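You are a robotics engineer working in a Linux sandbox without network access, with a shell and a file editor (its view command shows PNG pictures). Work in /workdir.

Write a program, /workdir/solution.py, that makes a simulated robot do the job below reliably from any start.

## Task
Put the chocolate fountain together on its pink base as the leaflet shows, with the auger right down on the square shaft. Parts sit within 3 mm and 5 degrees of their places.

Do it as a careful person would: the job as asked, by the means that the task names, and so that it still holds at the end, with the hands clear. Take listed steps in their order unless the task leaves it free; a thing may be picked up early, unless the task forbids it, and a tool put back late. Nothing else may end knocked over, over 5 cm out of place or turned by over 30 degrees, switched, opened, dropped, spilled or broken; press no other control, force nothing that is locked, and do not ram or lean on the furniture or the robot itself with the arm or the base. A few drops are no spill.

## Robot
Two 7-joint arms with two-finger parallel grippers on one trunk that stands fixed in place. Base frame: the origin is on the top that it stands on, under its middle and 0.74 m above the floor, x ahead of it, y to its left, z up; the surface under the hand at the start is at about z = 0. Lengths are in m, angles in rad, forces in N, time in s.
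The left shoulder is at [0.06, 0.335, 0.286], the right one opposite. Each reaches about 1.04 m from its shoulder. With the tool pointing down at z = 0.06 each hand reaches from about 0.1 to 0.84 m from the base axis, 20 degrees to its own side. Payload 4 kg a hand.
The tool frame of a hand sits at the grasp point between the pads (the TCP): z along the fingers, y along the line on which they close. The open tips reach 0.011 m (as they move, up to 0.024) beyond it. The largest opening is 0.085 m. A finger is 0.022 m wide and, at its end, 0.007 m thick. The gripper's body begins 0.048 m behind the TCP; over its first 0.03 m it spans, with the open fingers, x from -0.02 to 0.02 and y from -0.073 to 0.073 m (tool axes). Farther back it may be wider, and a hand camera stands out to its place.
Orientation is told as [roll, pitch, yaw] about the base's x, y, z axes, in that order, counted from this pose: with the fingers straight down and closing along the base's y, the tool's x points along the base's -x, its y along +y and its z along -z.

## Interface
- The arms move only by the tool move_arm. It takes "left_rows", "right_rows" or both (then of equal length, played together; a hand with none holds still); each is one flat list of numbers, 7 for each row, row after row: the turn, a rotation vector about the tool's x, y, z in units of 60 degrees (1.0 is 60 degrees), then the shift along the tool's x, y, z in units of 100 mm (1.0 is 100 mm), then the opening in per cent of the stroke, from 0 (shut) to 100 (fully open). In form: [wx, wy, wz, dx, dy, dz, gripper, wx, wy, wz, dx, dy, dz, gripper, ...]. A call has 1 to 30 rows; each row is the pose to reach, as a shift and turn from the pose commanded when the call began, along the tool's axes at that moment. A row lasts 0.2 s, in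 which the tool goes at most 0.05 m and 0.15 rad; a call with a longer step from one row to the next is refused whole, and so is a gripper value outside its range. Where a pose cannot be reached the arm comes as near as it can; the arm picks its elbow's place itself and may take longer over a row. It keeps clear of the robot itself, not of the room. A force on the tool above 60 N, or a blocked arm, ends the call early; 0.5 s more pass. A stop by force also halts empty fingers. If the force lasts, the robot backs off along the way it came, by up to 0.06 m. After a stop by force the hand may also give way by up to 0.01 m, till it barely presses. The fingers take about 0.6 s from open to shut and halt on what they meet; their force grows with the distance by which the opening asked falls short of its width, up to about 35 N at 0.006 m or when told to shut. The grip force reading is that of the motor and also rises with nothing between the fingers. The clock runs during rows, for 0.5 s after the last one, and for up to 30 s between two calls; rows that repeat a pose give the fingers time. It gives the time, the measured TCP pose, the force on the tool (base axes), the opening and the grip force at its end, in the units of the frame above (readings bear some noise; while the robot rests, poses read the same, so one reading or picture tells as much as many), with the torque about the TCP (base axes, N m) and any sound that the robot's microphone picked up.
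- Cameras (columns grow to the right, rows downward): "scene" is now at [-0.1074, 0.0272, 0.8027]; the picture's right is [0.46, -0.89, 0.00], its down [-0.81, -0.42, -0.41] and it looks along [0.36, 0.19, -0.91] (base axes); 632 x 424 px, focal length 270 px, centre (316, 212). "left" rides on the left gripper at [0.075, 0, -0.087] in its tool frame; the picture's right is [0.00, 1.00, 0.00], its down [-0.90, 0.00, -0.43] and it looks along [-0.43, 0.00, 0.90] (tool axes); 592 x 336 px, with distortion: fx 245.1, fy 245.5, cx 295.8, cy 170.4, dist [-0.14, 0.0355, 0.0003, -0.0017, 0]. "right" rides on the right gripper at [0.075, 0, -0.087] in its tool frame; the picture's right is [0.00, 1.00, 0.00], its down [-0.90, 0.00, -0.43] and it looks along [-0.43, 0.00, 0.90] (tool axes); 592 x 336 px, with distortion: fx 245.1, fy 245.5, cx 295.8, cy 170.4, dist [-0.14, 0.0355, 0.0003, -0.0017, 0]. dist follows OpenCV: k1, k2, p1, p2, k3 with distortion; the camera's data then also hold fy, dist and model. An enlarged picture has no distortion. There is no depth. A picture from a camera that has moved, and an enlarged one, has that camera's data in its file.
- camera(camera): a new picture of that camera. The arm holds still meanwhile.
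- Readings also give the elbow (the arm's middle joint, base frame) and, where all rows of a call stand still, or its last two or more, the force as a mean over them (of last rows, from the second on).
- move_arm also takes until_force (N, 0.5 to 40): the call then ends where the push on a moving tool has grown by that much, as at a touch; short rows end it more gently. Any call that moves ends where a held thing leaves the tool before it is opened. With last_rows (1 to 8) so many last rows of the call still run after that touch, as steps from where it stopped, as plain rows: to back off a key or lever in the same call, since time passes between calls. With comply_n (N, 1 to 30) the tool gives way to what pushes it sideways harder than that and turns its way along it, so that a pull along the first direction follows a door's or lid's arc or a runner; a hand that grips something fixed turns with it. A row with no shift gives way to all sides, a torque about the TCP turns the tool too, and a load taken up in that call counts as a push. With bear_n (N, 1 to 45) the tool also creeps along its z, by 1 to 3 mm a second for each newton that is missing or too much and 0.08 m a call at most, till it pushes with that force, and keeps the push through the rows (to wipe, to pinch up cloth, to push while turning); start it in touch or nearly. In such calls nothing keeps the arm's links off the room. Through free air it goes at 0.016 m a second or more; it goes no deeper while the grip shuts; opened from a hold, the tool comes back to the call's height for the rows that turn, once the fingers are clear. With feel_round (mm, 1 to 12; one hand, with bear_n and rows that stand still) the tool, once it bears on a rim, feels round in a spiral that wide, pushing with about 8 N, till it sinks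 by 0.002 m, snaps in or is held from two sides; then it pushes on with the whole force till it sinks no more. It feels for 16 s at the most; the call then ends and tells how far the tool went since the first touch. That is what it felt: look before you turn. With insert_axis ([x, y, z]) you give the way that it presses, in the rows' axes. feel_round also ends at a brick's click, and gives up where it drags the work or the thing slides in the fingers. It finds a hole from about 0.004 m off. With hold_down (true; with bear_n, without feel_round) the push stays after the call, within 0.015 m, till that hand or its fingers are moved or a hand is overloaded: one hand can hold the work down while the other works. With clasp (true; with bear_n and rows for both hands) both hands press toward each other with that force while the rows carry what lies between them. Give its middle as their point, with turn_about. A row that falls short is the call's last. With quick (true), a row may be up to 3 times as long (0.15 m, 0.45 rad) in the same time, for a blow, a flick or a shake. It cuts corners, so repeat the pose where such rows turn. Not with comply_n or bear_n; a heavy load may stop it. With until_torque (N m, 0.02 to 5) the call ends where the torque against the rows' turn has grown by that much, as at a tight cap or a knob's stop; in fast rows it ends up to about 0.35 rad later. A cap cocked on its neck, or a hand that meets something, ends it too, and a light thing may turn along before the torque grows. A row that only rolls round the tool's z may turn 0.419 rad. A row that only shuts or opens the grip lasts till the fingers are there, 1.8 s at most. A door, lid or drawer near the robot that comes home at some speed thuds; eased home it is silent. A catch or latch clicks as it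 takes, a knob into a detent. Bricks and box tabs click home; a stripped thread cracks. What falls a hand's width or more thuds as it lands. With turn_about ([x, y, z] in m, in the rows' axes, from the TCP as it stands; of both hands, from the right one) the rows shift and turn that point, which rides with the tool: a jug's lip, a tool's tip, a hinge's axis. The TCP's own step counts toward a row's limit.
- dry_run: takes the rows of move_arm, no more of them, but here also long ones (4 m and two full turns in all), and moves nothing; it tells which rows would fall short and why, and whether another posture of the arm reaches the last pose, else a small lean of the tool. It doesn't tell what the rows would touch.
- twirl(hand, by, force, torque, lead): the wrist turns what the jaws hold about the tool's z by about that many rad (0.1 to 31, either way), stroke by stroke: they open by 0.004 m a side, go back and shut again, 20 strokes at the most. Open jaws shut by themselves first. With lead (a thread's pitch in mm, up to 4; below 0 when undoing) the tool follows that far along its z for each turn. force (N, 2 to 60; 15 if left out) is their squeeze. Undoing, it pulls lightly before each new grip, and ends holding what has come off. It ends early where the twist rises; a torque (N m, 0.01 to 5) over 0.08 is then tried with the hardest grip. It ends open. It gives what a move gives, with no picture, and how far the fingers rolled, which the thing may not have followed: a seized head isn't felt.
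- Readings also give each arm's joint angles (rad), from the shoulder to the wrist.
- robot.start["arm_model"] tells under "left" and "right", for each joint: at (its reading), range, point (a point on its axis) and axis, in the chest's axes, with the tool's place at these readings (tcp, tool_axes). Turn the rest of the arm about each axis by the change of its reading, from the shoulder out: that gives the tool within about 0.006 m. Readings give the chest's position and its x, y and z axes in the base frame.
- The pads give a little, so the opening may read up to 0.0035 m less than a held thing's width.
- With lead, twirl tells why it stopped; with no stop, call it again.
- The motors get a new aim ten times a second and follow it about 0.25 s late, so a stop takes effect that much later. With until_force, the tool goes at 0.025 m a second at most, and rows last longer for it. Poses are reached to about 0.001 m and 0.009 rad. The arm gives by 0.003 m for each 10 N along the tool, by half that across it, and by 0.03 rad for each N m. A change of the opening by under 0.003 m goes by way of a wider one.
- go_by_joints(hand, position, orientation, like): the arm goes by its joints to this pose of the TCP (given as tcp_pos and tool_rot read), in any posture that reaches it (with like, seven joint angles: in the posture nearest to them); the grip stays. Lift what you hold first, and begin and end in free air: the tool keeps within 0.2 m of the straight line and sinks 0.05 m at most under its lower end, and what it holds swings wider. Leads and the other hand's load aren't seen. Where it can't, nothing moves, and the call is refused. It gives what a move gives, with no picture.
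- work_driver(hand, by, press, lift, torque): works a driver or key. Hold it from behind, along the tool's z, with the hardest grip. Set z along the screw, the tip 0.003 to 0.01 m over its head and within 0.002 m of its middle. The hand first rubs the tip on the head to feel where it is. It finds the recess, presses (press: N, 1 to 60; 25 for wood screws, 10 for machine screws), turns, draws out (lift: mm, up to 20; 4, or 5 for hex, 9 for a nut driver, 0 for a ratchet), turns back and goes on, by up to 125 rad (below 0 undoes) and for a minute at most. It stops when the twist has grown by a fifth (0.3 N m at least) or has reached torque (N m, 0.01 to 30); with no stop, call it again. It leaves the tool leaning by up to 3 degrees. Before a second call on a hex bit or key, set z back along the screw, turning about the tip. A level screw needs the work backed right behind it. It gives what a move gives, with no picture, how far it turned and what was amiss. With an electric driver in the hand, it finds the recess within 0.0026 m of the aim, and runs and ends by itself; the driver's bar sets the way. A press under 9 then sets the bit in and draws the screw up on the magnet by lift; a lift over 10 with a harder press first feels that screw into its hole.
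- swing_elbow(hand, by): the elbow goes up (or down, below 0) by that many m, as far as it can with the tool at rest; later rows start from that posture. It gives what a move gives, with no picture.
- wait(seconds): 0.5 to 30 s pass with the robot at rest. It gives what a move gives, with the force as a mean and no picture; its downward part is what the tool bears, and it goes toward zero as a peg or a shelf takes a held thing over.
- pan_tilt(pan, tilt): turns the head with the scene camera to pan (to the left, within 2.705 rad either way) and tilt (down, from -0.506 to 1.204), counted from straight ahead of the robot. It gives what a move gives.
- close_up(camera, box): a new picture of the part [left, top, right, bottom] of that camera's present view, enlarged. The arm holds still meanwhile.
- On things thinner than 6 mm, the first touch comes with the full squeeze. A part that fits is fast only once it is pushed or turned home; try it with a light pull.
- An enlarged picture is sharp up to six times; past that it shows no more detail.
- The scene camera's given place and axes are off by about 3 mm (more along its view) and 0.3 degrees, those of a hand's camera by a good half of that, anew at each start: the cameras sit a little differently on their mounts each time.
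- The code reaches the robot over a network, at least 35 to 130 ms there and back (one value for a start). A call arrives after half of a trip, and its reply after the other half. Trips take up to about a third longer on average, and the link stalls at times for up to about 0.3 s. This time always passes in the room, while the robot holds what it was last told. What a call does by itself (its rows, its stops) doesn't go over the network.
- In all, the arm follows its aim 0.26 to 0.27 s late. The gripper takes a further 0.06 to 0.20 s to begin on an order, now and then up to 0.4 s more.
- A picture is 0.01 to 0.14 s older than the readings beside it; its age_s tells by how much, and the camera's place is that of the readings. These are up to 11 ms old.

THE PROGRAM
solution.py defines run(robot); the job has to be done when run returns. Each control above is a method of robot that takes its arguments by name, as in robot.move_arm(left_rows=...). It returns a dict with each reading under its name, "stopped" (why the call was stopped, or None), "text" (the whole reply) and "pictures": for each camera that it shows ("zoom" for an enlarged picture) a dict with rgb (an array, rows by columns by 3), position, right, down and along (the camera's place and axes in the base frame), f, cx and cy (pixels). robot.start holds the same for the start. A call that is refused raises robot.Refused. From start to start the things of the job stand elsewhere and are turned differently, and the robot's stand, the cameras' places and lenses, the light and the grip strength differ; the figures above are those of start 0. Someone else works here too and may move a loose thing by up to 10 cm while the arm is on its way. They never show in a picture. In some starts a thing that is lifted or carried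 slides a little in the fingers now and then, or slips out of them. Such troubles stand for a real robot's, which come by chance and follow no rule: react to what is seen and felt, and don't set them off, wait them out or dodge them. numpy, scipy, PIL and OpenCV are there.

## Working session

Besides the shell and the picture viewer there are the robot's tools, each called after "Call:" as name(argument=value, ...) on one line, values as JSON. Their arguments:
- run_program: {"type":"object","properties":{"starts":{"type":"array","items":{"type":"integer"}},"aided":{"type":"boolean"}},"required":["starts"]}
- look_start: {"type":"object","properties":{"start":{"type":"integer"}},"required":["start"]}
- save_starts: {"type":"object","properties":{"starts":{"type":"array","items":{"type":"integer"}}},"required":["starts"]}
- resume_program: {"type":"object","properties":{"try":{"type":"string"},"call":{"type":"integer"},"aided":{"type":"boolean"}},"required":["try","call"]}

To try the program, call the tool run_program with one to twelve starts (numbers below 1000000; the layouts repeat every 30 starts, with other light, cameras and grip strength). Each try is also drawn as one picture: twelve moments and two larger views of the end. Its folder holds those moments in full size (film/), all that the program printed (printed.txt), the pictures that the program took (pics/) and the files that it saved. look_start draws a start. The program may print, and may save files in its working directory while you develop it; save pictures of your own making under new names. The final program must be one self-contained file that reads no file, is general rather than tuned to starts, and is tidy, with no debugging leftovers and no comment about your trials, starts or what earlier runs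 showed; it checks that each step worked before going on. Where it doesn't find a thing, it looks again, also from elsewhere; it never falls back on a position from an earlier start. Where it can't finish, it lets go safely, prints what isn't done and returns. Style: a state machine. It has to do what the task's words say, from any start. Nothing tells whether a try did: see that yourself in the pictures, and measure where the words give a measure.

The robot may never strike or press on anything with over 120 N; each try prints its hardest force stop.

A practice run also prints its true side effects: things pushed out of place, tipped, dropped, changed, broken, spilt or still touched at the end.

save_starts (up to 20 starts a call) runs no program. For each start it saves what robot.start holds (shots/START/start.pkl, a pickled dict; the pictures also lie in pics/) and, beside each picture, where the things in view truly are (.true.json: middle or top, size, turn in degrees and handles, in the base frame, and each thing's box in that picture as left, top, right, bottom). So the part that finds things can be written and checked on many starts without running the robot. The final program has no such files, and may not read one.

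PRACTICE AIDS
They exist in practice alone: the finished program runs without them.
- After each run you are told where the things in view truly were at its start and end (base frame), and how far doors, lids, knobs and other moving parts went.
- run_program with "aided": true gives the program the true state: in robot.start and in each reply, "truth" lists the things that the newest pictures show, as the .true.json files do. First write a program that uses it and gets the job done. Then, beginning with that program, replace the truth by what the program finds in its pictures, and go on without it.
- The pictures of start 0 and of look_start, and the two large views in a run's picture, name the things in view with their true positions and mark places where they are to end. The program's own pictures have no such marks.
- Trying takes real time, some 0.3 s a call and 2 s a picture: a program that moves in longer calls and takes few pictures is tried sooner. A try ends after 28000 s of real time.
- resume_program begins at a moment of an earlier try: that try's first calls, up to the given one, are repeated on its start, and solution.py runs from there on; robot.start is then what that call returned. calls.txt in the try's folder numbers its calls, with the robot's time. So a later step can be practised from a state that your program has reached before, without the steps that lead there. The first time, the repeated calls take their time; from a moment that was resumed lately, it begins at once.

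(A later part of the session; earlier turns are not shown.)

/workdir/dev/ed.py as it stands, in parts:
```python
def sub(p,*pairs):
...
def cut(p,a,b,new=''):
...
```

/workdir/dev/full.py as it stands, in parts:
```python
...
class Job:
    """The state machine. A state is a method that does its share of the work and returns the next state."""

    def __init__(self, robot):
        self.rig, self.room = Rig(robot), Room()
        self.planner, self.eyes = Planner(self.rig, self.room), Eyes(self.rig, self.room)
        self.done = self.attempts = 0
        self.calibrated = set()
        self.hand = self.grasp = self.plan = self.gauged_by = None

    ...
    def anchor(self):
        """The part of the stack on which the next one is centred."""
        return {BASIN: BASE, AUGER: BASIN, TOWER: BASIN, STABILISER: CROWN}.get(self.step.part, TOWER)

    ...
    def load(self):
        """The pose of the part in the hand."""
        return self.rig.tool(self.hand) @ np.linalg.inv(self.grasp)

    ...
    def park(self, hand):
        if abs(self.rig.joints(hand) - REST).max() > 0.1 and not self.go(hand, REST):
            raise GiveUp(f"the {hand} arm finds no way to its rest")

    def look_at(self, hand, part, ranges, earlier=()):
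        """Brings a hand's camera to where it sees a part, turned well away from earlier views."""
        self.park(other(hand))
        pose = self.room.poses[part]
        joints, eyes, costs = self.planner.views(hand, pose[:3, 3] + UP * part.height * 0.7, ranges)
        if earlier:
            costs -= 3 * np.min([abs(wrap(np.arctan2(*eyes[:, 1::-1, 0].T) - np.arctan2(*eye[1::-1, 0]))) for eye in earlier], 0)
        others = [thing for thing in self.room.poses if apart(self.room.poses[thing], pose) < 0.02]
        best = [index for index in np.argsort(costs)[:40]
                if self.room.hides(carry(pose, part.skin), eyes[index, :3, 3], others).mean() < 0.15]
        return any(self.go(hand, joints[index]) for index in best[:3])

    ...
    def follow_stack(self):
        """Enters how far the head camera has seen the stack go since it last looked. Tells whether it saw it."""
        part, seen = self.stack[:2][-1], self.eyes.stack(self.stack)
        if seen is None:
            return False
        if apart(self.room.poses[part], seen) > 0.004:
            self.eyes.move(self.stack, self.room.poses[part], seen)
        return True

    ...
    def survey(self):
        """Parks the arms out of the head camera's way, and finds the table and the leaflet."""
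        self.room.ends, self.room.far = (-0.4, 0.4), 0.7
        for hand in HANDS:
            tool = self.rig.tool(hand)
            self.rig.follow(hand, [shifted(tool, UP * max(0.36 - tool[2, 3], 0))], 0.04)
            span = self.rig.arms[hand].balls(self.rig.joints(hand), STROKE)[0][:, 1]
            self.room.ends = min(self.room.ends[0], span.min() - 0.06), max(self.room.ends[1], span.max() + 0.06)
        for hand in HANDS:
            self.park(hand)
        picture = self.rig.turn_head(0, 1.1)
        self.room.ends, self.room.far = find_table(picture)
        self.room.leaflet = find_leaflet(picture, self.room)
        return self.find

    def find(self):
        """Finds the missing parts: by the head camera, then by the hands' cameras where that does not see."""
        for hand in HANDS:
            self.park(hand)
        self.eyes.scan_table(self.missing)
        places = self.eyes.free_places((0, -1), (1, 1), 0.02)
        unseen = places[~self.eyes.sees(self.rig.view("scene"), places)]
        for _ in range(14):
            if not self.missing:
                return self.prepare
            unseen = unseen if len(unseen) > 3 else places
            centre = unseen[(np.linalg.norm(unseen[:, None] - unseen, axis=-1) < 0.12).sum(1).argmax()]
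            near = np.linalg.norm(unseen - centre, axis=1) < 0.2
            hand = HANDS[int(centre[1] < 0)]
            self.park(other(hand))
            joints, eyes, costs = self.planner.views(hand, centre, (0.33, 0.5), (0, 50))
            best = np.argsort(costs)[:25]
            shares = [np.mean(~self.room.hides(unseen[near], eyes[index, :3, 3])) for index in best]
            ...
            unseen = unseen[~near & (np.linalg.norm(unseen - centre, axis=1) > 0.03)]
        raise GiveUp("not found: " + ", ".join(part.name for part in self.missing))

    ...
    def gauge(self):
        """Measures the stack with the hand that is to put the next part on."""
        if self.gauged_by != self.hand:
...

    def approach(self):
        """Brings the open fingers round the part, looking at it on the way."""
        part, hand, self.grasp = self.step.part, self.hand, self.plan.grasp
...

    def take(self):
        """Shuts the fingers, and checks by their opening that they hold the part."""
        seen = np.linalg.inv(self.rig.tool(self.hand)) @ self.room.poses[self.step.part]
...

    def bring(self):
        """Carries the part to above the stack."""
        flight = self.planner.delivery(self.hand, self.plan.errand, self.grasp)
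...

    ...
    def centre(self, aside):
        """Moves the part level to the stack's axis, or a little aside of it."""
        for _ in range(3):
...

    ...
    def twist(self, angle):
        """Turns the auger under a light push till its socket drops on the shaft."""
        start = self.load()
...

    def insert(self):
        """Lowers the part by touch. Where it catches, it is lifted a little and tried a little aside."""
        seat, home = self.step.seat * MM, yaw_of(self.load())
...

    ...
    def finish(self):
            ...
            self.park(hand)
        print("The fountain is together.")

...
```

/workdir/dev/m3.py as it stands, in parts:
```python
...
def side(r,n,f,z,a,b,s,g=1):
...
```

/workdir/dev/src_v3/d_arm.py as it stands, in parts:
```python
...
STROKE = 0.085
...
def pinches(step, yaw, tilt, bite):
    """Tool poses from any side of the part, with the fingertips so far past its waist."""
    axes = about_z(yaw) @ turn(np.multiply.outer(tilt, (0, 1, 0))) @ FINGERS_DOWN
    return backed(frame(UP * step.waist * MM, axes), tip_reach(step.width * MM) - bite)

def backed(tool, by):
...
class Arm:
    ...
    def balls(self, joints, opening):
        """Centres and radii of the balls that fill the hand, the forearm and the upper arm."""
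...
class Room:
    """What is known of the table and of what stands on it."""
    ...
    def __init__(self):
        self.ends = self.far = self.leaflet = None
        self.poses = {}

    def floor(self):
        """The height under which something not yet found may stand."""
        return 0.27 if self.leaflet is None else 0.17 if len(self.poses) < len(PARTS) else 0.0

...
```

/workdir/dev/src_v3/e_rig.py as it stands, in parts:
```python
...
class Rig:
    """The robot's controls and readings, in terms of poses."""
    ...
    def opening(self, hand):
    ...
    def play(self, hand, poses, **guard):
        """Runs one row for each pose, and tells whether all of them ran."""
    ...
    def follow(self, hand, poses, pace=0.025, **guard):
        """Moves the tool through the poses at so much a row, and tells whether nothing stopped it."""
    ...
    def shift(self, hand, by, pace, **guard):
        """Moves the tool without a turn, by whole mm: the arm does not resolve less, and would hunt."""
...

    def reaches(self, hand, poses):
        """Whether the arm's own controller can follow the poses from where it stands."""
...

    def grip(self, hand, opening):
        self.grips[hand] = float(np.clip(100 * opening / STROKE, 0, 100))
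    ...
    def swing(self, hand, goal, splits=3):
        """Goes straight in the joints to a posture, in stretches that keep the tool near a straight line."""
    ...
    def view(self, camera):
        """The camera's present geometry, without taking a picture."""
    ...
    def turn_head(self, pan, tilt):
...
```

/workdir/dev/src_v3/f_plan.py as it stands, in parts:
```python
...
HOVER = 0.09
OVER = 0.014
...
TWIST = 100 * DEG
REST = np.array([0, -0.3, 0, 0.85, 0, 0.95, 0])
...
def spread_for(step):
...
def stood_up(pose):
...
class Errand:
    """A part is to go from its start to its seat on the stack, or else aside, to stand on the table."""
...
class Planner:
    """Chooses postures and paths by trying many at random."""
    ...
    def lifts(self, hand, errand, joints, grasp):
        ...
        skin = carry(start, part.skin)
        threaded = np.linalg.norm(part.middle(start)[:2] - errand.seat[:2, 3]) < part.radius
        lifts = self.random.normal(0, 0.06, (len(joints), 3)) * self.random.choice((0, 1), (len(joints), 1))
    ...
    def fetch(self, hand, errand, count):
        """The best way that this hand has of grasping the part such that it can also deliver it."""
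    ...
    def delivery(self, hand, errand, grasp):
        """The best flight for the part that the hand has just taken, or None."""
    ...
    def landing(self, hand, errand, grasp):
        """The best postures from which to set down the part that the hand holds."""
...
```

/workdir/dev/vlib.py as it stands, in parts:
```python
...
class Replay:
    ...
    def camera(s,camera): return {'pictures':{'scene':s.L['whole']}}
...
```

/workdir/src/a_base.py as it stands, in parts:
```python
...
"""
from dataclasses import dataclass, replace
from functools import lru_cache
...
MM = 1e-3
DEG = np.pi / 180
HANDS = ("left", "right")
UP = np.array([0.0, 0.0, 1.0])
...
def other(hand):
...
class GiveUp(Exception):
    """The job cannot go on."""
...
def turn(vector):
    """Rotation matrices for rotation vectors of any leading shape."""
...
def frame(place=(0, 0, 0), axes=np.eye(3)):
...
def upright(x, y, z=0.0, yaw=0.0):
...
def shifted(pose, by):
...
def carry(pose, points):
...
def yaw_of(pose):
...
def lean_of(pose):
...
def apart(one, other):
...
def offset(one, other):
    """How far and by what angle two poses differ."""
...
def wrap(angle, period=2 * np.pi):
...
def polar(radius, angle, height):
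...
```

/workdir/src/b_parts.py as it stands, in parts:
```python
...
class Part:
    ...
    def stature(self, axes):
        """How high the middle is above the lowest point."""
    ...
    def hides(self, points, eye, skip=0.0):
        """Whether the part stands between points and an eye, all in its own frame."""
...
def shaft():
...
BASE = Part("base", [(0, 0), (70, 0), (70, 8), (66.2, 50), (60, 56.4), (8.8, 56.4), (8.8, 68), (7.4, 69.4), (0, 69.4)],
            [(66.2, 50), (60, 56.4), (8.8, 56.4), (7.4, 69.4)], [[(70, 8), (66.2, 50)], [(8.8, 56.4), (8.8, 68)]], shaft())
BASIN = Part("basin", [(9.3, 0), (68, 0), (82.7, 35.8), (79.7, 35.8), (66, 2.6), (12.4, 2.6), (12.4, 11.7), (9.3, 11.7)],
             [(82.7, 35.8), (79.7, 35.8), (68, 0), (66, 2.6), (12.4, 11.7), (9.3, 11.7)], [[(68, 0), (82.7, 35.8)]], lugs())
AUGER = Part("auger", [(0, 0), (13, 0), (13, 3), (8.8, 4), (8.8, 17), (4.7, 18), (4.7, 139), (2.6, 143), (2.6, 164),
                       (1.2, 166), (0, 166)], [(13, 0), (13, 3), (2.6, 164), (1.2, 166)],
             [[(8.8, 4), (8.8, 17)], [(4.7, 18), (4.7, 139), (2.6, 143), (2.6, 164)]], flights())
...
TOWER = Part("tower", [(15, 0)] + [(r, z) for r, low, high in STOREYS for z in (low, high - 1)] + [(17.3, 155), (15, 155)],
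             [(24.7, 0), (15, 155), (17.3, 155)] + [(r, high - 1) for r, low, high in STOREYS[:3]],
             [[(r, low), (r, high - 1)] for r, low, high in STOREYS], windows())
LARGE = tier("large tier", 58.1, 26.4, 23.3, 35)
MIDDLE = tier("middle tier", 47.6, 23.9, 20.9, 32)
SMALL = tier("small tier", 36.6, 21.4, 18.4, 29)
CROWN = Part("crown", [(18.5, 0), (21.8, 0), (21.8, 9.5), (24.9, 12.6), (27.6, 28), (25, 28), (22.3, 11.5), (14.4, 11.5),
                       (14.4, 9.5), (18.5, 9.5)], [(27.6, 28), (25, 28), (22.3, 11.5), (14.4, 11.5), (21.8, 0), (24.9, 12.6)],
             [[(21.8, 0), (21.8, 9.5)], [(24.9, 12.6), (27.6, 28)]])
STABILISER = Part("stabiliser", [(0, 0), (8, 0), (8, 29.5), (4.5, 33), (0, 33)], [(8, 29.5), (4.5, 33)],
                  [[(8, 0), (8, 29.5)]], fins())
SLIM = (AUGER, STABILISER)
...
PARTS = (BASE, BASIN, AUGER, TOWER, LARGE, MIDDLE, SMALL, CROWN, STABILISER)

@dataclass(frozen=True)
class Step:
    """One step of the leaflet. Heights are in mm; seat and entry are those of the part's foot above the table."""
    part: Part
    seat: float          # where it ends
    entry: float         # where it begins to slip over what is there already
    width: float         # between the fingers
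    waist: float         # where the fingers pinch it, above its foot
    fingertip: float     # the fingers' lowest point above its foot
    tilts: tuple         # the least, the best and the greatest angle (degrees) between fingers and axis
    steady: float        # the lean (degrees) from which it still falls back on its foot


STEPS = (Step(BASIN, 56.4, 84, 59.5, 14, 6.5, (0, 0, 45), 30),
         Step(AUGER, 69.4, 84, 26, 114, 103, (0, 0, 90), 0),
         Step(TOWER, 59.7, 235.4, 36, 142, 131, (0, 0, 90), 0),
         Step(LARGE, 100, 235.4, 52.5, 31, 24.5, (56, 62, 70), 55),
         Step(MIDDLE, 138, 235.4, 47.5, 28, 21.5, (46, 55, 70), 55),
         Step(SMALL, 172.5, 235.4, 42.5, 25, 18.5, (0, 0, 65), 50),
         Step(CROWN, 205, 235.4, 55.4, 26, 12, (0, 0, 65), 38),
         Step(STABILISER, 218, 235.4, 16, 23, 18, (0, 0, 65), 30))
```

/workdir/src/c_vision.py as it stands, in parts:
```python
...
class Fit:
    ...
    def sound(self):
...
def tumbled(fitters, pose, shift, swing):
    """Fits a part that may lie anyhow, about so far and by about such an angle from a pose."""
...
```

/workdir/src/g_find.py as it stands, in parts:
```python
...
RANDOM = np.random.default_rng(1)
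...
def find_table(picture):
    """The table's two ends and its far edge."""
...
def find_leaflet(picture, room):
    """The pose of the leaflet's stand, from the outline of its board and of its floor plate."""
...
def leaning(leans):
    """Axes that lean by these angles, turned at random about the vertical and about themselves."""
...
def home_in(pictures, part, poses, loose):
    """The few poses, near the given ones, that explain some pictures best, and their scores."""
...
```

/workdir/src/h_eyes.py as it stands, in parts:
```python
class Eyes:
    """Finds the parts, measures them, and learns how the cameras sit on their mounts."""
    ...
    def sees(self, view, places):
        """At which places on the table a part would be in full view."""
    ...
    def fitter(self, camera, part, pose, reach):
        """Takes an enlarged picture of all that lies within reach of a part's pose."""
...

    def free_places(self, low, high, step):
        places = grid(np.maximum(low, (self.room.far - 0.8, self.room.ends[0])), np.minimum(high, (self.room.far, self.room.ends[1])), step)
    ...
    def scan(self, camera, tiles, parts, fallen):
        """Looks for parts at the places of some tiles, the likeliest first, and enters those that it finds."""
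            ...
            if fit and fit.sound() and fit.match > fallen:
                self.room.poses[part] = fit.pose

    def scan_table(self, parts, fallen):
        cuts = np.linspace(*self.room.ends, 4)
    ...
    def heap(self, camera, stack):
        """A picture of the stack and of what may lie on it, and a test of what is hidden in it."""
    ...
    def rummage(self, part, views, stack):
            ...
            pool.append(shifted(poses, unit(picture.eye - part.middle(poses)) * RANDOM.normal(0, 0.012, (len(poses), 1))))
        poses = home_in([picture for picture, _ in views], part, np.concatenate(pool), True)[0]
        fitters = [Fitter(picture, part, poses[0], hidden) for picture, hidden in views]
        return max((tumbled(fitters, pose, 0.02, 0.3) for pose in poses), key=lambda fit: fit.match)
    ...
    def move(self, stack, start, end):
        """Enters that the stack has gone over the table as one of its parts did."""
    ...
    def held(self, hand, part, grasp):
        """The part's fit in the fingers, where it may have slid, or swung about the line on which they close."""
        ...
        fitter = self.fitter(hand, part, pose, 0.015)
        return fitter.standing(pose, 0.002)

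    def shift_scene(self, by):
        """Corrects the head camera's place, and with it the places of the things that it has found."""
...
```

```bash
cd /workdir/dev
python - <<'E'
from ed import *
cut('b_parts.py','@dataclass(frozen=True)\nclass Step',None,'''@dataclass(frozen=True)
class Step:
    """One step of the leaflet. Heights are in mm; seat and entry are those of the part's foot above the table."""
    part: Part
    seat: float          # where it ends
    entry: float         # where it begins to slip over what is there already
    width: float         # between the fingers
    fingertip: float     # the fingers' lowest point above its foot
    tilts: tuple         # the least, the best and the greatest angle (degrees) between fingers and axis
    steady: float        # the lean (degrees) from which it still falls back on its foot
    waists: tuple        # heights and widths at which it can be pinched when it has fallen over


STEPS = (Step(BASIN, 56.4, 84, 59.5, 6.5, (0, 0, 45), 30, ()),
         Step(AUGER, 69.4, 84, 26, 103, (0, 0, 90), 0, ((75, 26), (114, 26), (40, 26))),
         Step(TOWER, 59.7, 235.4, 36, 131, (0, 0, 90), 0, ((79, 45.4), (112, 40.6), (42, 49.4), (142, 36))),
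         Step(LARGE, 100, 235.4, 52.5, 24.5, (56, 62, 70), 55, ((31, 52.5),)),
         Step(MIDDLE, 138, 235.4, 47.5, 21.5, (46, 55, 70), 55, ((28, 47.5),)),
         Step(SMALL, 172.5, 235.4, 42.5, 18.5, (0, 0, 65), 50, ((25, 42.5), (1.5, 73.2))),
         Step(CROWN, 205, 235.4, 55.4, 12, (0, 0, 65), 38, ((26, 55.4), (5, 43.6))),
         Step(STABILISER, 218, 235.4, 16, 18, (0, 0, 65), 30, ((23, 16),)))


''')
sub('d_arm.py',("frame(UP * step.waist * MM, axes)","frame(UP * step.fingertip * MM, axes)"),
("with the fingertips so far past its waist.","with the fingertips so far past its axis."),
("        self.poses = {}\n","        self.poses, self.lost = {}, set(PARTS)\n"),
("0.17 if len(self.poses) < len(PARTS) else 0.0","0.17 if self.lost else 0.0"))
sub('h_eyes.py',("""                self.room.poses[part] = fit.pose

    def scan_table""","""                self.room.enter(part, fit.pose)

    def scan_table"""),
("""        poses = home_in([picture for picture, _ in views], part, np.concatenate(pool), True)[0]
""","""        pool.append(frame(centre * (1, 1, 0) + UP * SEATS[part] * MM, leaning(np.zeros(20))))
        poses = home_in([picture for picture, _ in views], part, np.concatenate(pool), True)[0]
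"""),
("""        return fitter.standing(pose, 0.002)
""","""        fit = fitter.standing(pose, 0.002)
        if fit.match > 0.45 and abs(fit.rise) < 0.003:
            return fit
        slides = frame(RANDOM.normal(0, (0.006, 0, 0.006), (8000, 3)), turn(RANDOM.normal(0, (0, 0.12, 0), (8000, 3))))
        poses = pose @ grasp @ slides @ np.linalg.inv(grasp) @ frame(axes=leaning(np.zeros(8000 if part in SLIM else 1)))
        slid = max((tumbled([fitter], guess, 0.003, 0.03) for guess in home_in([fitter.picture], part, poses, True)[0]),
                   key=lambda found: found.match)
        return slid if slid.match > fit.match + 0.05 else fit
"""),
("""    def free_places(""","""    def lying(self, camera, part, pose):
        fit = tumbled([self.fitter(camera, part, pose, 0.01)], pose, 0.002, 0.02)
        return fit if fit.match > 0.3 else None

    def free_places("""))
sub('b_parts.py',("""((23, 16),)))
""","""((23, 16),)))
SEATS = {step.part: step.seat for step in STEPS}
"""))
sub('d_arm.py',("""    def floor(self):""","""    def enter(self, part, pose):
        self.poses[part] = pose
        self.lost.discard(part)

    def floor(self):"""))
cut('e_rig.py','    def reaches(','    def grip(')
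sub('f_plan.py',("""        threaded = np.linalg""","""        threaded = np.linalg"""))
E
cat > /workdir/src/i_job.py <<'E'
# ---------------------------------------------------------------- the job

PATIENCE = 12
ASIDES = np.vstack([np.zeros((2, 3))] + [polar(radius, np.arange(count) * 2 * np.pi / count, 0)
                                         for radius, count in ((0.0015, 6), (0.003, 10))])


class Job:
    """The state machine. A state is a method that does its share of the work and returns the next state."""

    def __init__(self, robot):
        self.rig, self.room = Rig(robot), Room()
        self.planner, self.eyes = Planner(self.rig, self.room), Eyes(self.rig, self.room)
        self.done = self.searches = 0
        self.upset = self.holding = False
        self.calibrations = dict.fromkeys(HANDS, 3)
        self.hand = self.grasp = self.plan = self.gauged_by = None

    @property
    def step(self):
        return self.plan.errand.step

    @property
    def part(self):
        return self.step.part

    @property
    def stack(self):
        return PARTS[:self.done + 1]

    @property
    def missing(self):
        return [part for part in PARTS if part in self.room.lost]

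    @property
    def anchor(self):
        """The part of the stack on which the next one is centred."""
        return {BASE: BASE, BASIN: BASIN, AUGER: BASIN, CROWN: CROWN}.get(self.stack[-1], TOWER)

    def target(self, part):
        return upright(*self.room.poses[self.anchor][:2, 3], SEATS[part] * MM)

    def sits(self, part, pose):
        return offset(self.target(part), frame(pose[:3, 3]))[0] < 0.0055 and lean_of(pose) < 5 * DEG

    def load(self):
        """The pose of the part in the hand."""
        return self.rig.tool(self.hand) @ np.linalg.inv(self.grasp)

    # ------------------------------------------------------------ moving and looking

    def go(self, hand, joints, *load):
        self.gauged_by = None
        for _ in range(2):
            route = self.planner.route(hand, joints, *load)
            if route is not None and all(self.rig.swing(hand, posture) for posture in route[1:]):
                return True
        return False

    def park(self, *hands):
        for hand in hands:
            if abs(self.rig.joints(hand) - REST).max() > 0.1 and not self.go(hand, REST):
                self.rig.shift(hand, 0.1 * UP, 0.005, until_force=5)
                if not self.go(hand, REST):
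                    raise GiveUp(f"the {hand} arm finds no way to its rest")

    def look_at(self, hand, part, ranges, earlier=()):
        """Brings a hand's camera to where it sees a part, turned well away from earlier views."""
        self.park(other(hand))
        pose = self.room.poses[part]
        joints, eyes, costs = self.planner.views(hand, carry(pose, UP * part.height * 0.7)[0], ranges)
        if earlier:
            costs -= 3 * np.min([abs(wrap(np.arctan2(*eyes[:, 1::-1, 0].T) - np.arctan2(*eye[1::-1, 0]))) for eye in earlier], 0)
        others = [thing for thing in self.room.poses if apart(self.room.poses[thing], pose) < 0.02]
        best = [index for index in np.argsort(costs)[:40]
                if self.room.hides(carry(pose, part.skin), eyes[index, :3, 3], others).mean() < 0.15]
        return any(self.go(hand, joints[index]) for index in best[:3])

    def look_over(self, hand, centre, ranges, places, earlier=()):
        """Brings a hand's camera to where it sees most of some places round a centre, away from earlier eyes."""
        self.park(other(hand))
        joints, eyes, costs = self.planner.views(hand, centre, ranges, (0, 50))
        if earlier:
            costs -= 10 * np.min([np.linalg.norm(eyes[:, :2, 3] - eye[:2], axis=1) for eye in earlier], 0)
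        best = np.argsort(costs)[:25]
        shares = [np.mean(~self.room.hides(places, eyes[index, :3, 3])) for index in best]
        return any(self.go(hand, joints[index]) for index in best[np.argsort(costs[best] - 5 * np.array(shares))][:3])

    def scan_round(self, hand, centre, reach):
        places = self.eyes.free_places(centre[:2] - reach, centre[:2] + reach, 0.003)
        self.eyes.scan(hand, [places], self.missing, self.standard())

    def standard(self):
        """How well a fit must match where parts may have fallen over; 0 while all are taken to stand."""
        return self.upset * (0.5 if self.searches < 2 else 0.38)

    def lose(self, *parts):
        self.room.lost.update(parts)
        self.searches = 0
        return self.find

    def follow_stack(self):
        """Enters how far the head camera has seen the stack go since it last looked."""
        part, seen = self.stack[:2][-1], self.eyes.stack(self.stack)
        if seen is not None and apart(self.room.poses[part], seen) > 0.004:
            self.eyes.move(self.stack, self.room.poses[part], seen)

    def centre(self, aside):
        """Moves the part level to the stack's axis, or a little aside of it."""
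        for _ in range(3):
            way = (self.target(self.part)[:3, 3] + aside - self.load()[:3, 3]) * (1, 1, 0)
            if abs(way).max() < 0.6 * MM or not self.rig.shift(self.hand, way, 0.004, until_force=4):
                break

    def lower(self, height, aside, force=4):
        """Brings the part's foot straight down to a height, and tells whether it touched something before that."""
        drop = self.load()[2, 3] - height
        stages = int(np.ceil(drop / 0.034))
        for _ in range(stages):
            self.centre(aside)
            if not self.rig.shift(self.hand, -UP * drop / stages, 0.0012, until_force=force):
                return True
        return False

    def twist(self, angle):
        """Turns the auger under a light push till its socket drops on the shaft."""
        start = self.load()
        for _ in range(2):
            poses = self.load() @ upright(0, 0, 0, np.linspace(0, angle / 2, 26)[1:]) @ self.grasp
            down = self.rig.tool(self.hand)[2, :3] * -1
            if not self.rig.play(self.hand, poses, bear_n=7, insert_axis=down.tolist(), until_torque=0.12):
                self.rig.follow(self.hand, [self.load() @ upright(0, 0, 0, -np.sign(angle) * 7 * DEG) @ self.grasp])
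                break
            if self.load()[2, 3] < start[2, 3] - 0.006:
                break

    def check_hold(self):
        if self.rig.opening(self.hand) < self.step.width * MM - 0.007:
            raise Dropped

    def measure_hold(self, right):
        """Measures how the part sits in the fingers and, if asked, sets it upright."""
        self.check_hold()
        self.room.poses[self.part] = self.load()
        fit = self.eyes.held(self.hand, self.part, self.grasp)
        if fit.sound():
            self.grasp = np.linalg.inv(fit.pose) @ self.rig.tool(self.hand)
        if right and lean_of(self.load()) > 0.8 * DEG:
            self.rig.follow(self.hand, [stood_up(self.load()) @ self.grasp], 0.01)

    def touch_down(self):
        """Lowers the part till it bears on something."""
        height = carry(self.load(), self.part.skin)[:, 2].min()
        if self.rig.shift(self.hand, -UP * max(height - 0.015, 0), 0.005, until_force=4):
            self.rig.shift(self.hand, -UP * (min(height, 0.015) + 0.01), 0.0012, until_force=2.5)

    def let_go(self, opening):
        self.rig.grip(self.hand, opening)
        self.holding = False
        self.rig.follow(self.hand, [backed(self.rig.tool(self.hand), HOVER)], 0.012)

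    # ------------------------------------------------------------ states: finding

    def survey(self):
        """Parks the arms out of the head camera's way, and finds the table and the leaflet."""
        self.room.ends, self.room.far = (-0.4, 0.4), 0.7
        for hand in HANDS:
            tool = self.rig.tool(hand)
            self.rig.follow(hand, [shifted(tool, UP * max(0.36 - tool[2, 3], 0))], 0.04)
            span = self.rig.arms[hand].balls(self.rig.joints(hand), STROKE)[0][:, 1]
            self.room.ends = min(self.room.ends[0], span.min() - 0.06), max(self.room.ends[1], span.max() + 0.06)
        self.park(*HANDS)
        for pan, tilt in ((0, 1.1), (0.3, 1.0), (-0.3, 1.0), (0, 0.9)):
            picture = self.rig.turn_head(pan, tilt)
            table = find_table(picture)
            if table:
                self.room.ends, self.room.far = table
                self.room.leaflet = find_leaflet(picture, self.room)
            if self.room.leaflet is not None:
                return self.find
        raise GiveUp("the table and the leaflet were not found")

    def find(self):
        """Looks for the missing parts with the head camera."""
        self.park(*HANDS)
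        self.searches += 1
        if self.searches > 3:
            raise GiveUp("not found: " + ", ".join(part.name for part in self.missing))
        wanted = self.missing
        for part in wanted:
            self.room.poses.pop(part, None)
        self.eyes.scan_table(wanted, self.standard())
        for part in wanted:
            if part in self.room.poses and lean_of(self.room.poses[part]) > 5 * DEG:
                self.inspect(part)
        return self.prepare if not self.missing else self.rummage if self.upset and BASE in self.room.poses else self.search

    def inspect(self, part):
        """Takes a closer look at a part that has fallen over."""
        middle = part.middle(self.room.poses[part])
        hand = HANDS[int(middle[1] < 0)]
        if self.look_over(hand, middle, (0.2, 0.3), carry(self.room.poses[part], 1.2 * part.skin)):
            before = self.room.poses.pop(part)
            self.eyes.scan(hand, [self.eyes.free_places(middle[:2] - 0.04, middle[:2] + 0.04, 0.003)], [part], 0.36)
            self.room.poses.setdefault(part, before)

    def rummage(self):
        """Looks for the missing parts beside the stack and on it, from several sides."""
        centre = self.room.poses[BASE][:3, 3] + 0.1 * UP
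        hand, views = HANDS[int(centre[1] < 0)], [self.eyes.heap("scene", self.stack)]
        for _ in range(3):
            ring = centre + polar(0.1, np.arange(12) * np.pi / 6, 0)
            if self.missing and self.look_over(hand, centre, (0.26, 0.34), ring, [picture.eye for picture, _ in views]):
                views.append(self.eyes.heap(hand, self.stack))
                self.scan_round(hand, centre, 0.19)
        for part in self.missing:
            fit = self.eyes.rummage(part, views, self.stack)
            if fit.match > self.standard() - 0.13:
                self.room.enter(part, fit.pose)
        return self.search

    def search(self):
        """Looks for the missing parts with the hands' cameras, where the head camera does not see."""
        places = self.eyes.free_places((-1, -1), (1, 1), 0.02)
        unseen = places[~self.eyes.sees(self.rig.view("scene"), places)] if self.searches < 3 else places
        for _ in range(14):
            if not self.missing or len(unseen) < 3:
                break
            centre = unseen[(np.linalg.norm(unseen[:, None] - unseen, axis=-1) < 0.12).sum(1).argmax()]
            near = np.linalg.norm(unseen - centre, axis=1) < 0.2
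            hand = HANDS[int(centre[1] < 0)]
            if self.look_over(hand, centre, (0.33, 0.5), unseen[near]):
                self.scan_round(hand, centre, 0.2)
                near &= self.eyes.sees(self.rig.view(hand), unseen)
            unseen = unseen[~near & (np.linalg.norm(unseen - centre, axis=1) > 0.03)]
        self.upset |= bool(self.missing)
        return self.find if self.missing else self.prepare

    def calibrate(self):
        """Looks at the base from all round, to learn how a hand's camera sits."""
        hand, fits = max(HANDS, key=self.calibrations.get), []
        self.calibrations[hand] -= 1
        for ranges in ((0.22, 0.28), (0.14, 0.18)) * 2:
            if self.look_at(hand, BASE, ranges, [fit.picture.pose for fit in fits]):
                fits.append(self.eyes.standing(hand, BASE, self.room.poses[BASE], 0.012))
                if not fits[-1]:
                    return self.lose(BASE)
        if len(fits) > 2:
            pose, misfit = self.eyes.calibrate(hand, fits)
            if misfit < 0.5 * MM:
                if not self.rig.mounts["scene"].any():
                    self.eyes.shift_scene((pose - self.room.poses[BASE])[:3, 3])
                self.room.poses[BASE] = pose
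                self.calibrations[hand], self.gauged_by = 0, hand
        return self.prepare

    # ------------------------------------------------------------ states: fetching

    def errands(self):
        """What may be done next, in order of choice. What lies on the stack or has fallen over is first stood on the table."""
        poses = self.room.poses
        strays = [step for step in STEPS[self.done:] if step.part.middle(poses[step.part])[2] > 0.05 + step.part.stature(poses[step.part][:3, :3])]
        step = max(strays, key=lambda stray: stray.part.middle(poses[stray.part])[2], default=STEPS[self.done])
        errand = Errand(step, poses[step.part], self.target(step.part), self.stack, False)
        if lean_of(errand.start) > 40 * DEG:
            return [[replace(errand, aside=True, step=replace(step, fingertip=height, width=width)) for height, width in step.waists]]
        aside = replace(errand, aside=True, step=replace(step, tilts=(0, 0, step.tilts[2])))
        return [[errand]] * (not strays and lean_of(errand.start) < 5 * DEG) + [[aside]]

    def prepare(self):
        """Chooses errand, hand and grasp."""
        if any(self.calibrations.values()):
            return self.calibrate
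        while self.done < len(STEPS) and self.sits(PARTS[self.done + 1], self.room.poses[PARTS[self.done + 1]]):
            self.done += 1
        if self.done == len(STEPS):
            return self.finish
        gone = self.eyes.gone([part for part in PARTS[self.done + bool(self.done):] if lean_of(self.room.poses[part]) < DEG])
        if gone:
            return self.lose(*gone)
        for errands in self.errands():
            for count in (600, 2000):
                plans = [self.planner.fetch(hand, errand, count) for hand in HANDS for errand in errands]
                plans = [plan for plan in plans if np.isfinite(plan.cost)]
                if plans:
                    self.plan = min(plans, key=lambda plan: plan.cost + 0.5 * (plan.hand != self.gauged_by))
                    self.hand = self.plan.hand
                    return self.approach if self.plan.errand.aside else self.gauge
        return self.prepare

    def gauge(self):
        """Measures the stack with the hand that is to put the next part on."""
        if self.gauged_by != self.hand:
            self.look_at(self.hand, self.anchor, (0.14, 0.22))
        fit = self.eyes.standing(self.hand, self.anchor, self.room.poses[self.anchor], 0.005)
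        if not fit:
            self.park(self.hand)
            self.follow_stack()
            return self.prepare
        self.room.poses[self.anchor] = fit.pose
        return self.approach

    def approach(self):
        """Brings the open fingers round the part, looking at it on the way."""
        part, hand, self.grasp = self.part, self.hand, self.plan.grasp
        self.park(other(hand))
        self.rig.grip(hand, spread_for(self.step))
        if not self.go(hand, self.plan.joints):
            return self.prepare
        for distance in (0.035, 0.0):
            before = self.room.poses[part]
            if lean_of(before) < DEG and before[2, 3] < 0.01:
                fit = self.eyes.standing(hand, part, before, 0.012 if distance else 0.003)
            else:
                fit = self.eyes.lying(hand, part, before)
            if not fit:
                self.rig.follow(hand, [backed(before @ self.grasp, HOVER)])
                return self.lose(part)
            spin = yaw_of(np.linalg.inv(fit.pose) @ before)
            self.grasp = upright(0, 0, 0, spin - wrap(spin, part.period) if part is BASIN else spin) @ self.grasp
            self.room.poses[part] = fit.pose
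            tool = fit.pose @ self.grasp
            if distance:
                self.rig.follow(hand, [backed(tool, HOVER - 0.01)])
            self.rig.follow(hand, [backed(tool, distance)], 0.005, until_force=4)
            if offset(self.rig.tool(hand), backed(tool, distance))[0] > 0.004:
                self.rig.follow(hand, [backed(tool, HOVER)])
                return self.prepare
        return self.take

    def take(self):
        """Shuts the fingers, and checks by their opening that they hold the part."""
        seen = np.linalg.inv(self.rig.tool(self.hand)) @ self.room.poses[self.part]
        self.grasp = np.linalg.inv(shifted(seen, (0, -carry(seen, UP * self.step.fingertip * MM)[0, 1], 0)))
        if not self.plan.errand.aside:
            self.follow_stack()
        self.rig.grip(self.hand, 0)
        if abs(self.rig.opening(self.hand) - self.step.width * MM) > 0.005:
            self.let_go(spread_for(self.step))
            return self.lose(self.part)
        self.holding = True
        return self.remove if self.plan.errand.aside else self.bring

    # ------------------------------------------------------------ states: putting on

    def bring(self):
        """Carries the part to above the stack."""
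        self.plan.errand.seat = self.target(self.part)
        flight = self.planner.delivery(self.hand, self.plan.errand, self.grasp)
        if flight is None or not self.rig.follow(self.hand, flight @ self.grasp, 0.02):
            self.plan.lift = 0.05 * UP
            return self.remove
        return self.align

    def align(self):
        """Sets the part upright over the stack, wherever that and the part in the fingers have got to."""
        self.measure_hold(True)
        self.follow_stack()
        return self.insert

    def insert(self):
        """Lowers the part by touch. Where it catches, it is lifted a little and tried a little aside."""
        seat, home = self.step.seat * MM, yaw_of(self.load())
        self.lower(self.step.entry * MM + OVER / 2, np.zeros(3))
        for aside in ASIDES:
            touched = self.lower(seat - 0.008, aside)
            if self.part is AUGER and self.load()[2, 3] > seat + 0.005:
                self.twist(TWIST if abs(wrap(yaw_of(self.load()) - home)) < TWIST / 2 else -TWIST)
                touched = self.lower(seat - 0.008, aside, 6)
            self.check_hold()
            if not touched:
                break
            if self.load()[2, 3] < seat + 0.005:
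                return self.release
            self.rig.shift(self.hand, 0.004 * UP, 0.004)
        self.plan.lift = UP * (self.step.entry * MM + 0.03 - self.load()[2, 3])
        return self.remove

    def release(self):
        self.room.poses[self.part] = stood_up(self.load())
        self.room.poses[self.part][2, 3] = self.step.seat * MM
        self.let_go(self.rig.opening(self.hand) + 0.016)
        self.gauged_by = self.hand
        return self.verify

    def verify(self):
        """Checks that the part has stayed in its seat, from a second place if the first leaves doubt."""
        for again in (False, True):
            if again:
                self.look_at(self.hand, self.part, (0.16, 0.24))
            fit = self.eyes.standing(self.hand, self.part, self.room.poses[self.part], 0.003)
            if fit and self.sits(self.part, fit.pose) and abs(fit.rise) < 0.005:
                self.room.poses[self.part] = fit.pose
                return self.prepare
        self.upset = True
        return self.lose(self.part)

    # ------------------------------------------------------------ states: putting right

    def remove(self):
        """Lifts the part out and carries it to above a free place on the table."""
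        if self.rig.shift(self.hand, self.plan.lift, 0.005, until_force=12):
            self.measure_hold(False)
            errand = replace(self.plan.errand, start=self.load())
            if any(self.go(self.hand, joints, (self.part,), self.grasp) for joints in self.planner.landing(self.hand, errand, self.grasp)):
                return self.set_down
        self.touch_down()
        return self.recover

    def set_down(self):
        """Stands the part on the table, or lets it tip on to its foot or its side."""
        self.measure_hold(lean_of(self.load()) < 5 * DEG or not self.step.steady)
        self.touch_down()
        self.room.poses[self.part] = pose = self.load()
        self.let_go(spread_for(self.step))
        fit = lean_of(pose) < 5 * DEG and self.eyes.standing(self.hand, self.part, upright(*pose[:2, 3]), 0.008)
        if not fit:
            self.upset = True
            return self.lose(self.part)
        self.room.poses[self.part] = fit.pose
        return self.prepare

    def recover(self):
        """The part is out of the fingers, and may have knocked others: draws back and sees what is still in place."""
        self.upset = True
        self.room.lost.add(self.part)
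        self.room.poses.pop(self.part, None)
        self.let_go(spread_for(self.step))
        self.rig.shift(self.hand, UP * max(0.25 - self.rig.tool(self.hand)[2, 3], 0), 0.005, until_force=5)
        self.park(*HANDS)
        self.follow_stack()
        if self.stack[-1] is AUGER and not self.eyes.standing("scene", AUGER, self.room.poses[AUGER], 0.003):
            self.done -= 1
            self.room.lost.add(AUGER)
        standing = [part for part in PARTS[self.done + 1:] if part not in self.room.lost and lean_of(self.room.poses[part]) < DEG]
        return self.lose(*self.eyes.gone(standing))

    def finish(self):
        self.park(*HANDS)
        print("The fountain is together.")

    def abandon(self, reason):
        """Says what is not done, lets go of what it holds, and draws the arms back."""
        print(f"Stopped: {reason}. Not put on: {', '.join(part.name for part in PARTS[self.done + 1:]) or 'nothing'}.")
        with suppress(GiveUp, Dropped, self.rig.robot.Refused):
            if self.holding:
                self.touch_down()
                self.let_go(spread_for(self.step))
            self.park(*HANDS)


def run(robot):
    job, visits = Job(robot), Counter()
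    state = job.survey
    while state:
        visits[state, job.done] += 1
        try:
            if visits[state, job.done] > PATIENCE:
                raise GiveUp(f"no progress at '{state.__name__}'")
            state = state()
        except Dropped:
            state = job.recover
        except (GiveUp, robot.Refused) as reason:
            state = job.abandon(reason)
E
python - <<'E'
from ed import *
sub('a_base.py',("from dataclasses import","from collections import Counter\nfrom contextlib import suppress\nfrom dataclasses import"))
E
sh build.sh; cat p3.py
```

```text
from vlib import *
class FakeRig:
    def __init__(s,st):
        s.arms={h:Arm(st['arm_model'][h],st['chest position']) for h in HANDS}; s.q={h:REST.copy() for h in HANDS}
    def joints(s,h): return s.q[h]
    o=.085
    def opening(s,h): return s.o
    def tool(s,h): return s.arms[h].forward(s.q[h])[0]
def setup(s):
    st=pickle.load(open(f'/workdir/shots/{s}/start.pkl','rb')); T=layout(s); rig=FakeRig(st); room=Room()
    room.leaflet=tpose(T['leaflet']); room.poses={p:tpose(T[n]) for n,p in NAMES.items() if n in T}; room.floor=lambda:0
    ys=[p[1,3] for p in room.poses.values()]; mid=(max(ys)+min(ys))/2; room.ends=(min(mid-.6,-.4),max(.4,mid+.6)); room.far=.73
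    return rig,room,Planner(rig,room)
def rest(part,lean,x,y,yaw,spin=0):
    R=about_z(yaw)@turn((0,lean*DEG,0))@about_z(spin); P=frame((0,0,0),R); P=shifted(P,-part.middle(P)*(1,1,0)+(x,y,-carry(P,part.skin)[:,2].min())); return P
if __name__=='__main__':
  mode=sys.argv[1]; rng=np.random.default_rng(0)
  for s in map(int,sys.argv[2:]):
    rig,room,pl=setup(s); stack=(BASE,); B=room.poses[BASE]; out=[]; t=time.time()
    for step in STEPS:
        part=step.part; seat=shifted(B,UP*step.seat*MM)
        if part not in room.poses: room.poses[part]=seat; stack+=(part,); out.append('-'); continue
        if mode!='n':
            lean={'l':{AUGER:90,TOWER:92.5,CROWN:78,STABILISER:115},'f':{SMALL:180,CROWN:180}}[mode].get(part)
            if lean is None: room.poses[part]=seat; stack+=(part,); continue
            old=room.poses[part]
            for _ in range(100):
                m=old[:2,3]+(B[:2,3]-old[:2,3])*rng.random()+rng.normal(0,.06,2); P=rest(part,lean,*m,rng.uniform(0,7))
                if room.distance(carry(P,part.skin),(part,)).min()>.003: break
            room.poses[part]=P
        e=Errand(step,room.poses[part],seat,stack,mode!='n')
        ps=[pl.fetch(h,e,600) for h in HANDS]; p=min(ps,key=lambda p:p.cost)
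        if np.isfinite(p.cost):
            q,_=rig.arms[p.hand].solve(p.joints,shifted(e.start@p.grasp,p.lift),15); rig.q[p.hand]=q; rig.o=step.width*MM
            if mode=='n':
                F=pl.delivery(p.hand,e,p.grasp)
                if F is None: out.append(f'{p.cost:.1f}NODELIV')
                else:
                    m=part.middle(F[-WAY:]); g=room.distance(m*(1,1,0)+.02*UP,stack+(part,))-part.radius
                    out.append(f"{p.cost:4.1f}/h{F[-WAY,2,3]*1000:3.0f}/o{(g[1:]<0).sum():2}")
            else:
                J=pl.landing(p.hand,e,p.grasp); r=None
                for k,g in enumerate(J):
                    r=pl.route(p.hand,g,(part,),p.grasp)
                    if r is not None: break
                out.append(f"{p.cost:4.1f}/t{180-lean_of(p.grasp)/DEG:.0f}/v{180-lean_of(e.start@p.grasp)/DEG:.0f}/"+('NOROUTE%d'%len(J) if r is None else f"l{lean_of(rig.arms[p.hand].forward(g)[0]@np.linalg.inv(p.grasp))/DEG:.0f}/r{k}.{len(r)}"))
            rig.q[p.hand]=REST.copy(); rig.o=.085
        else: out.append('NOPLAN'+str(part.middle(e.start)[:2]))
        room.poses[part]=seat; stack+=(part,)
    print(f'{s:2}',' '.join(out),f'{time.time()-t:.0f}s',flush=True)
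```

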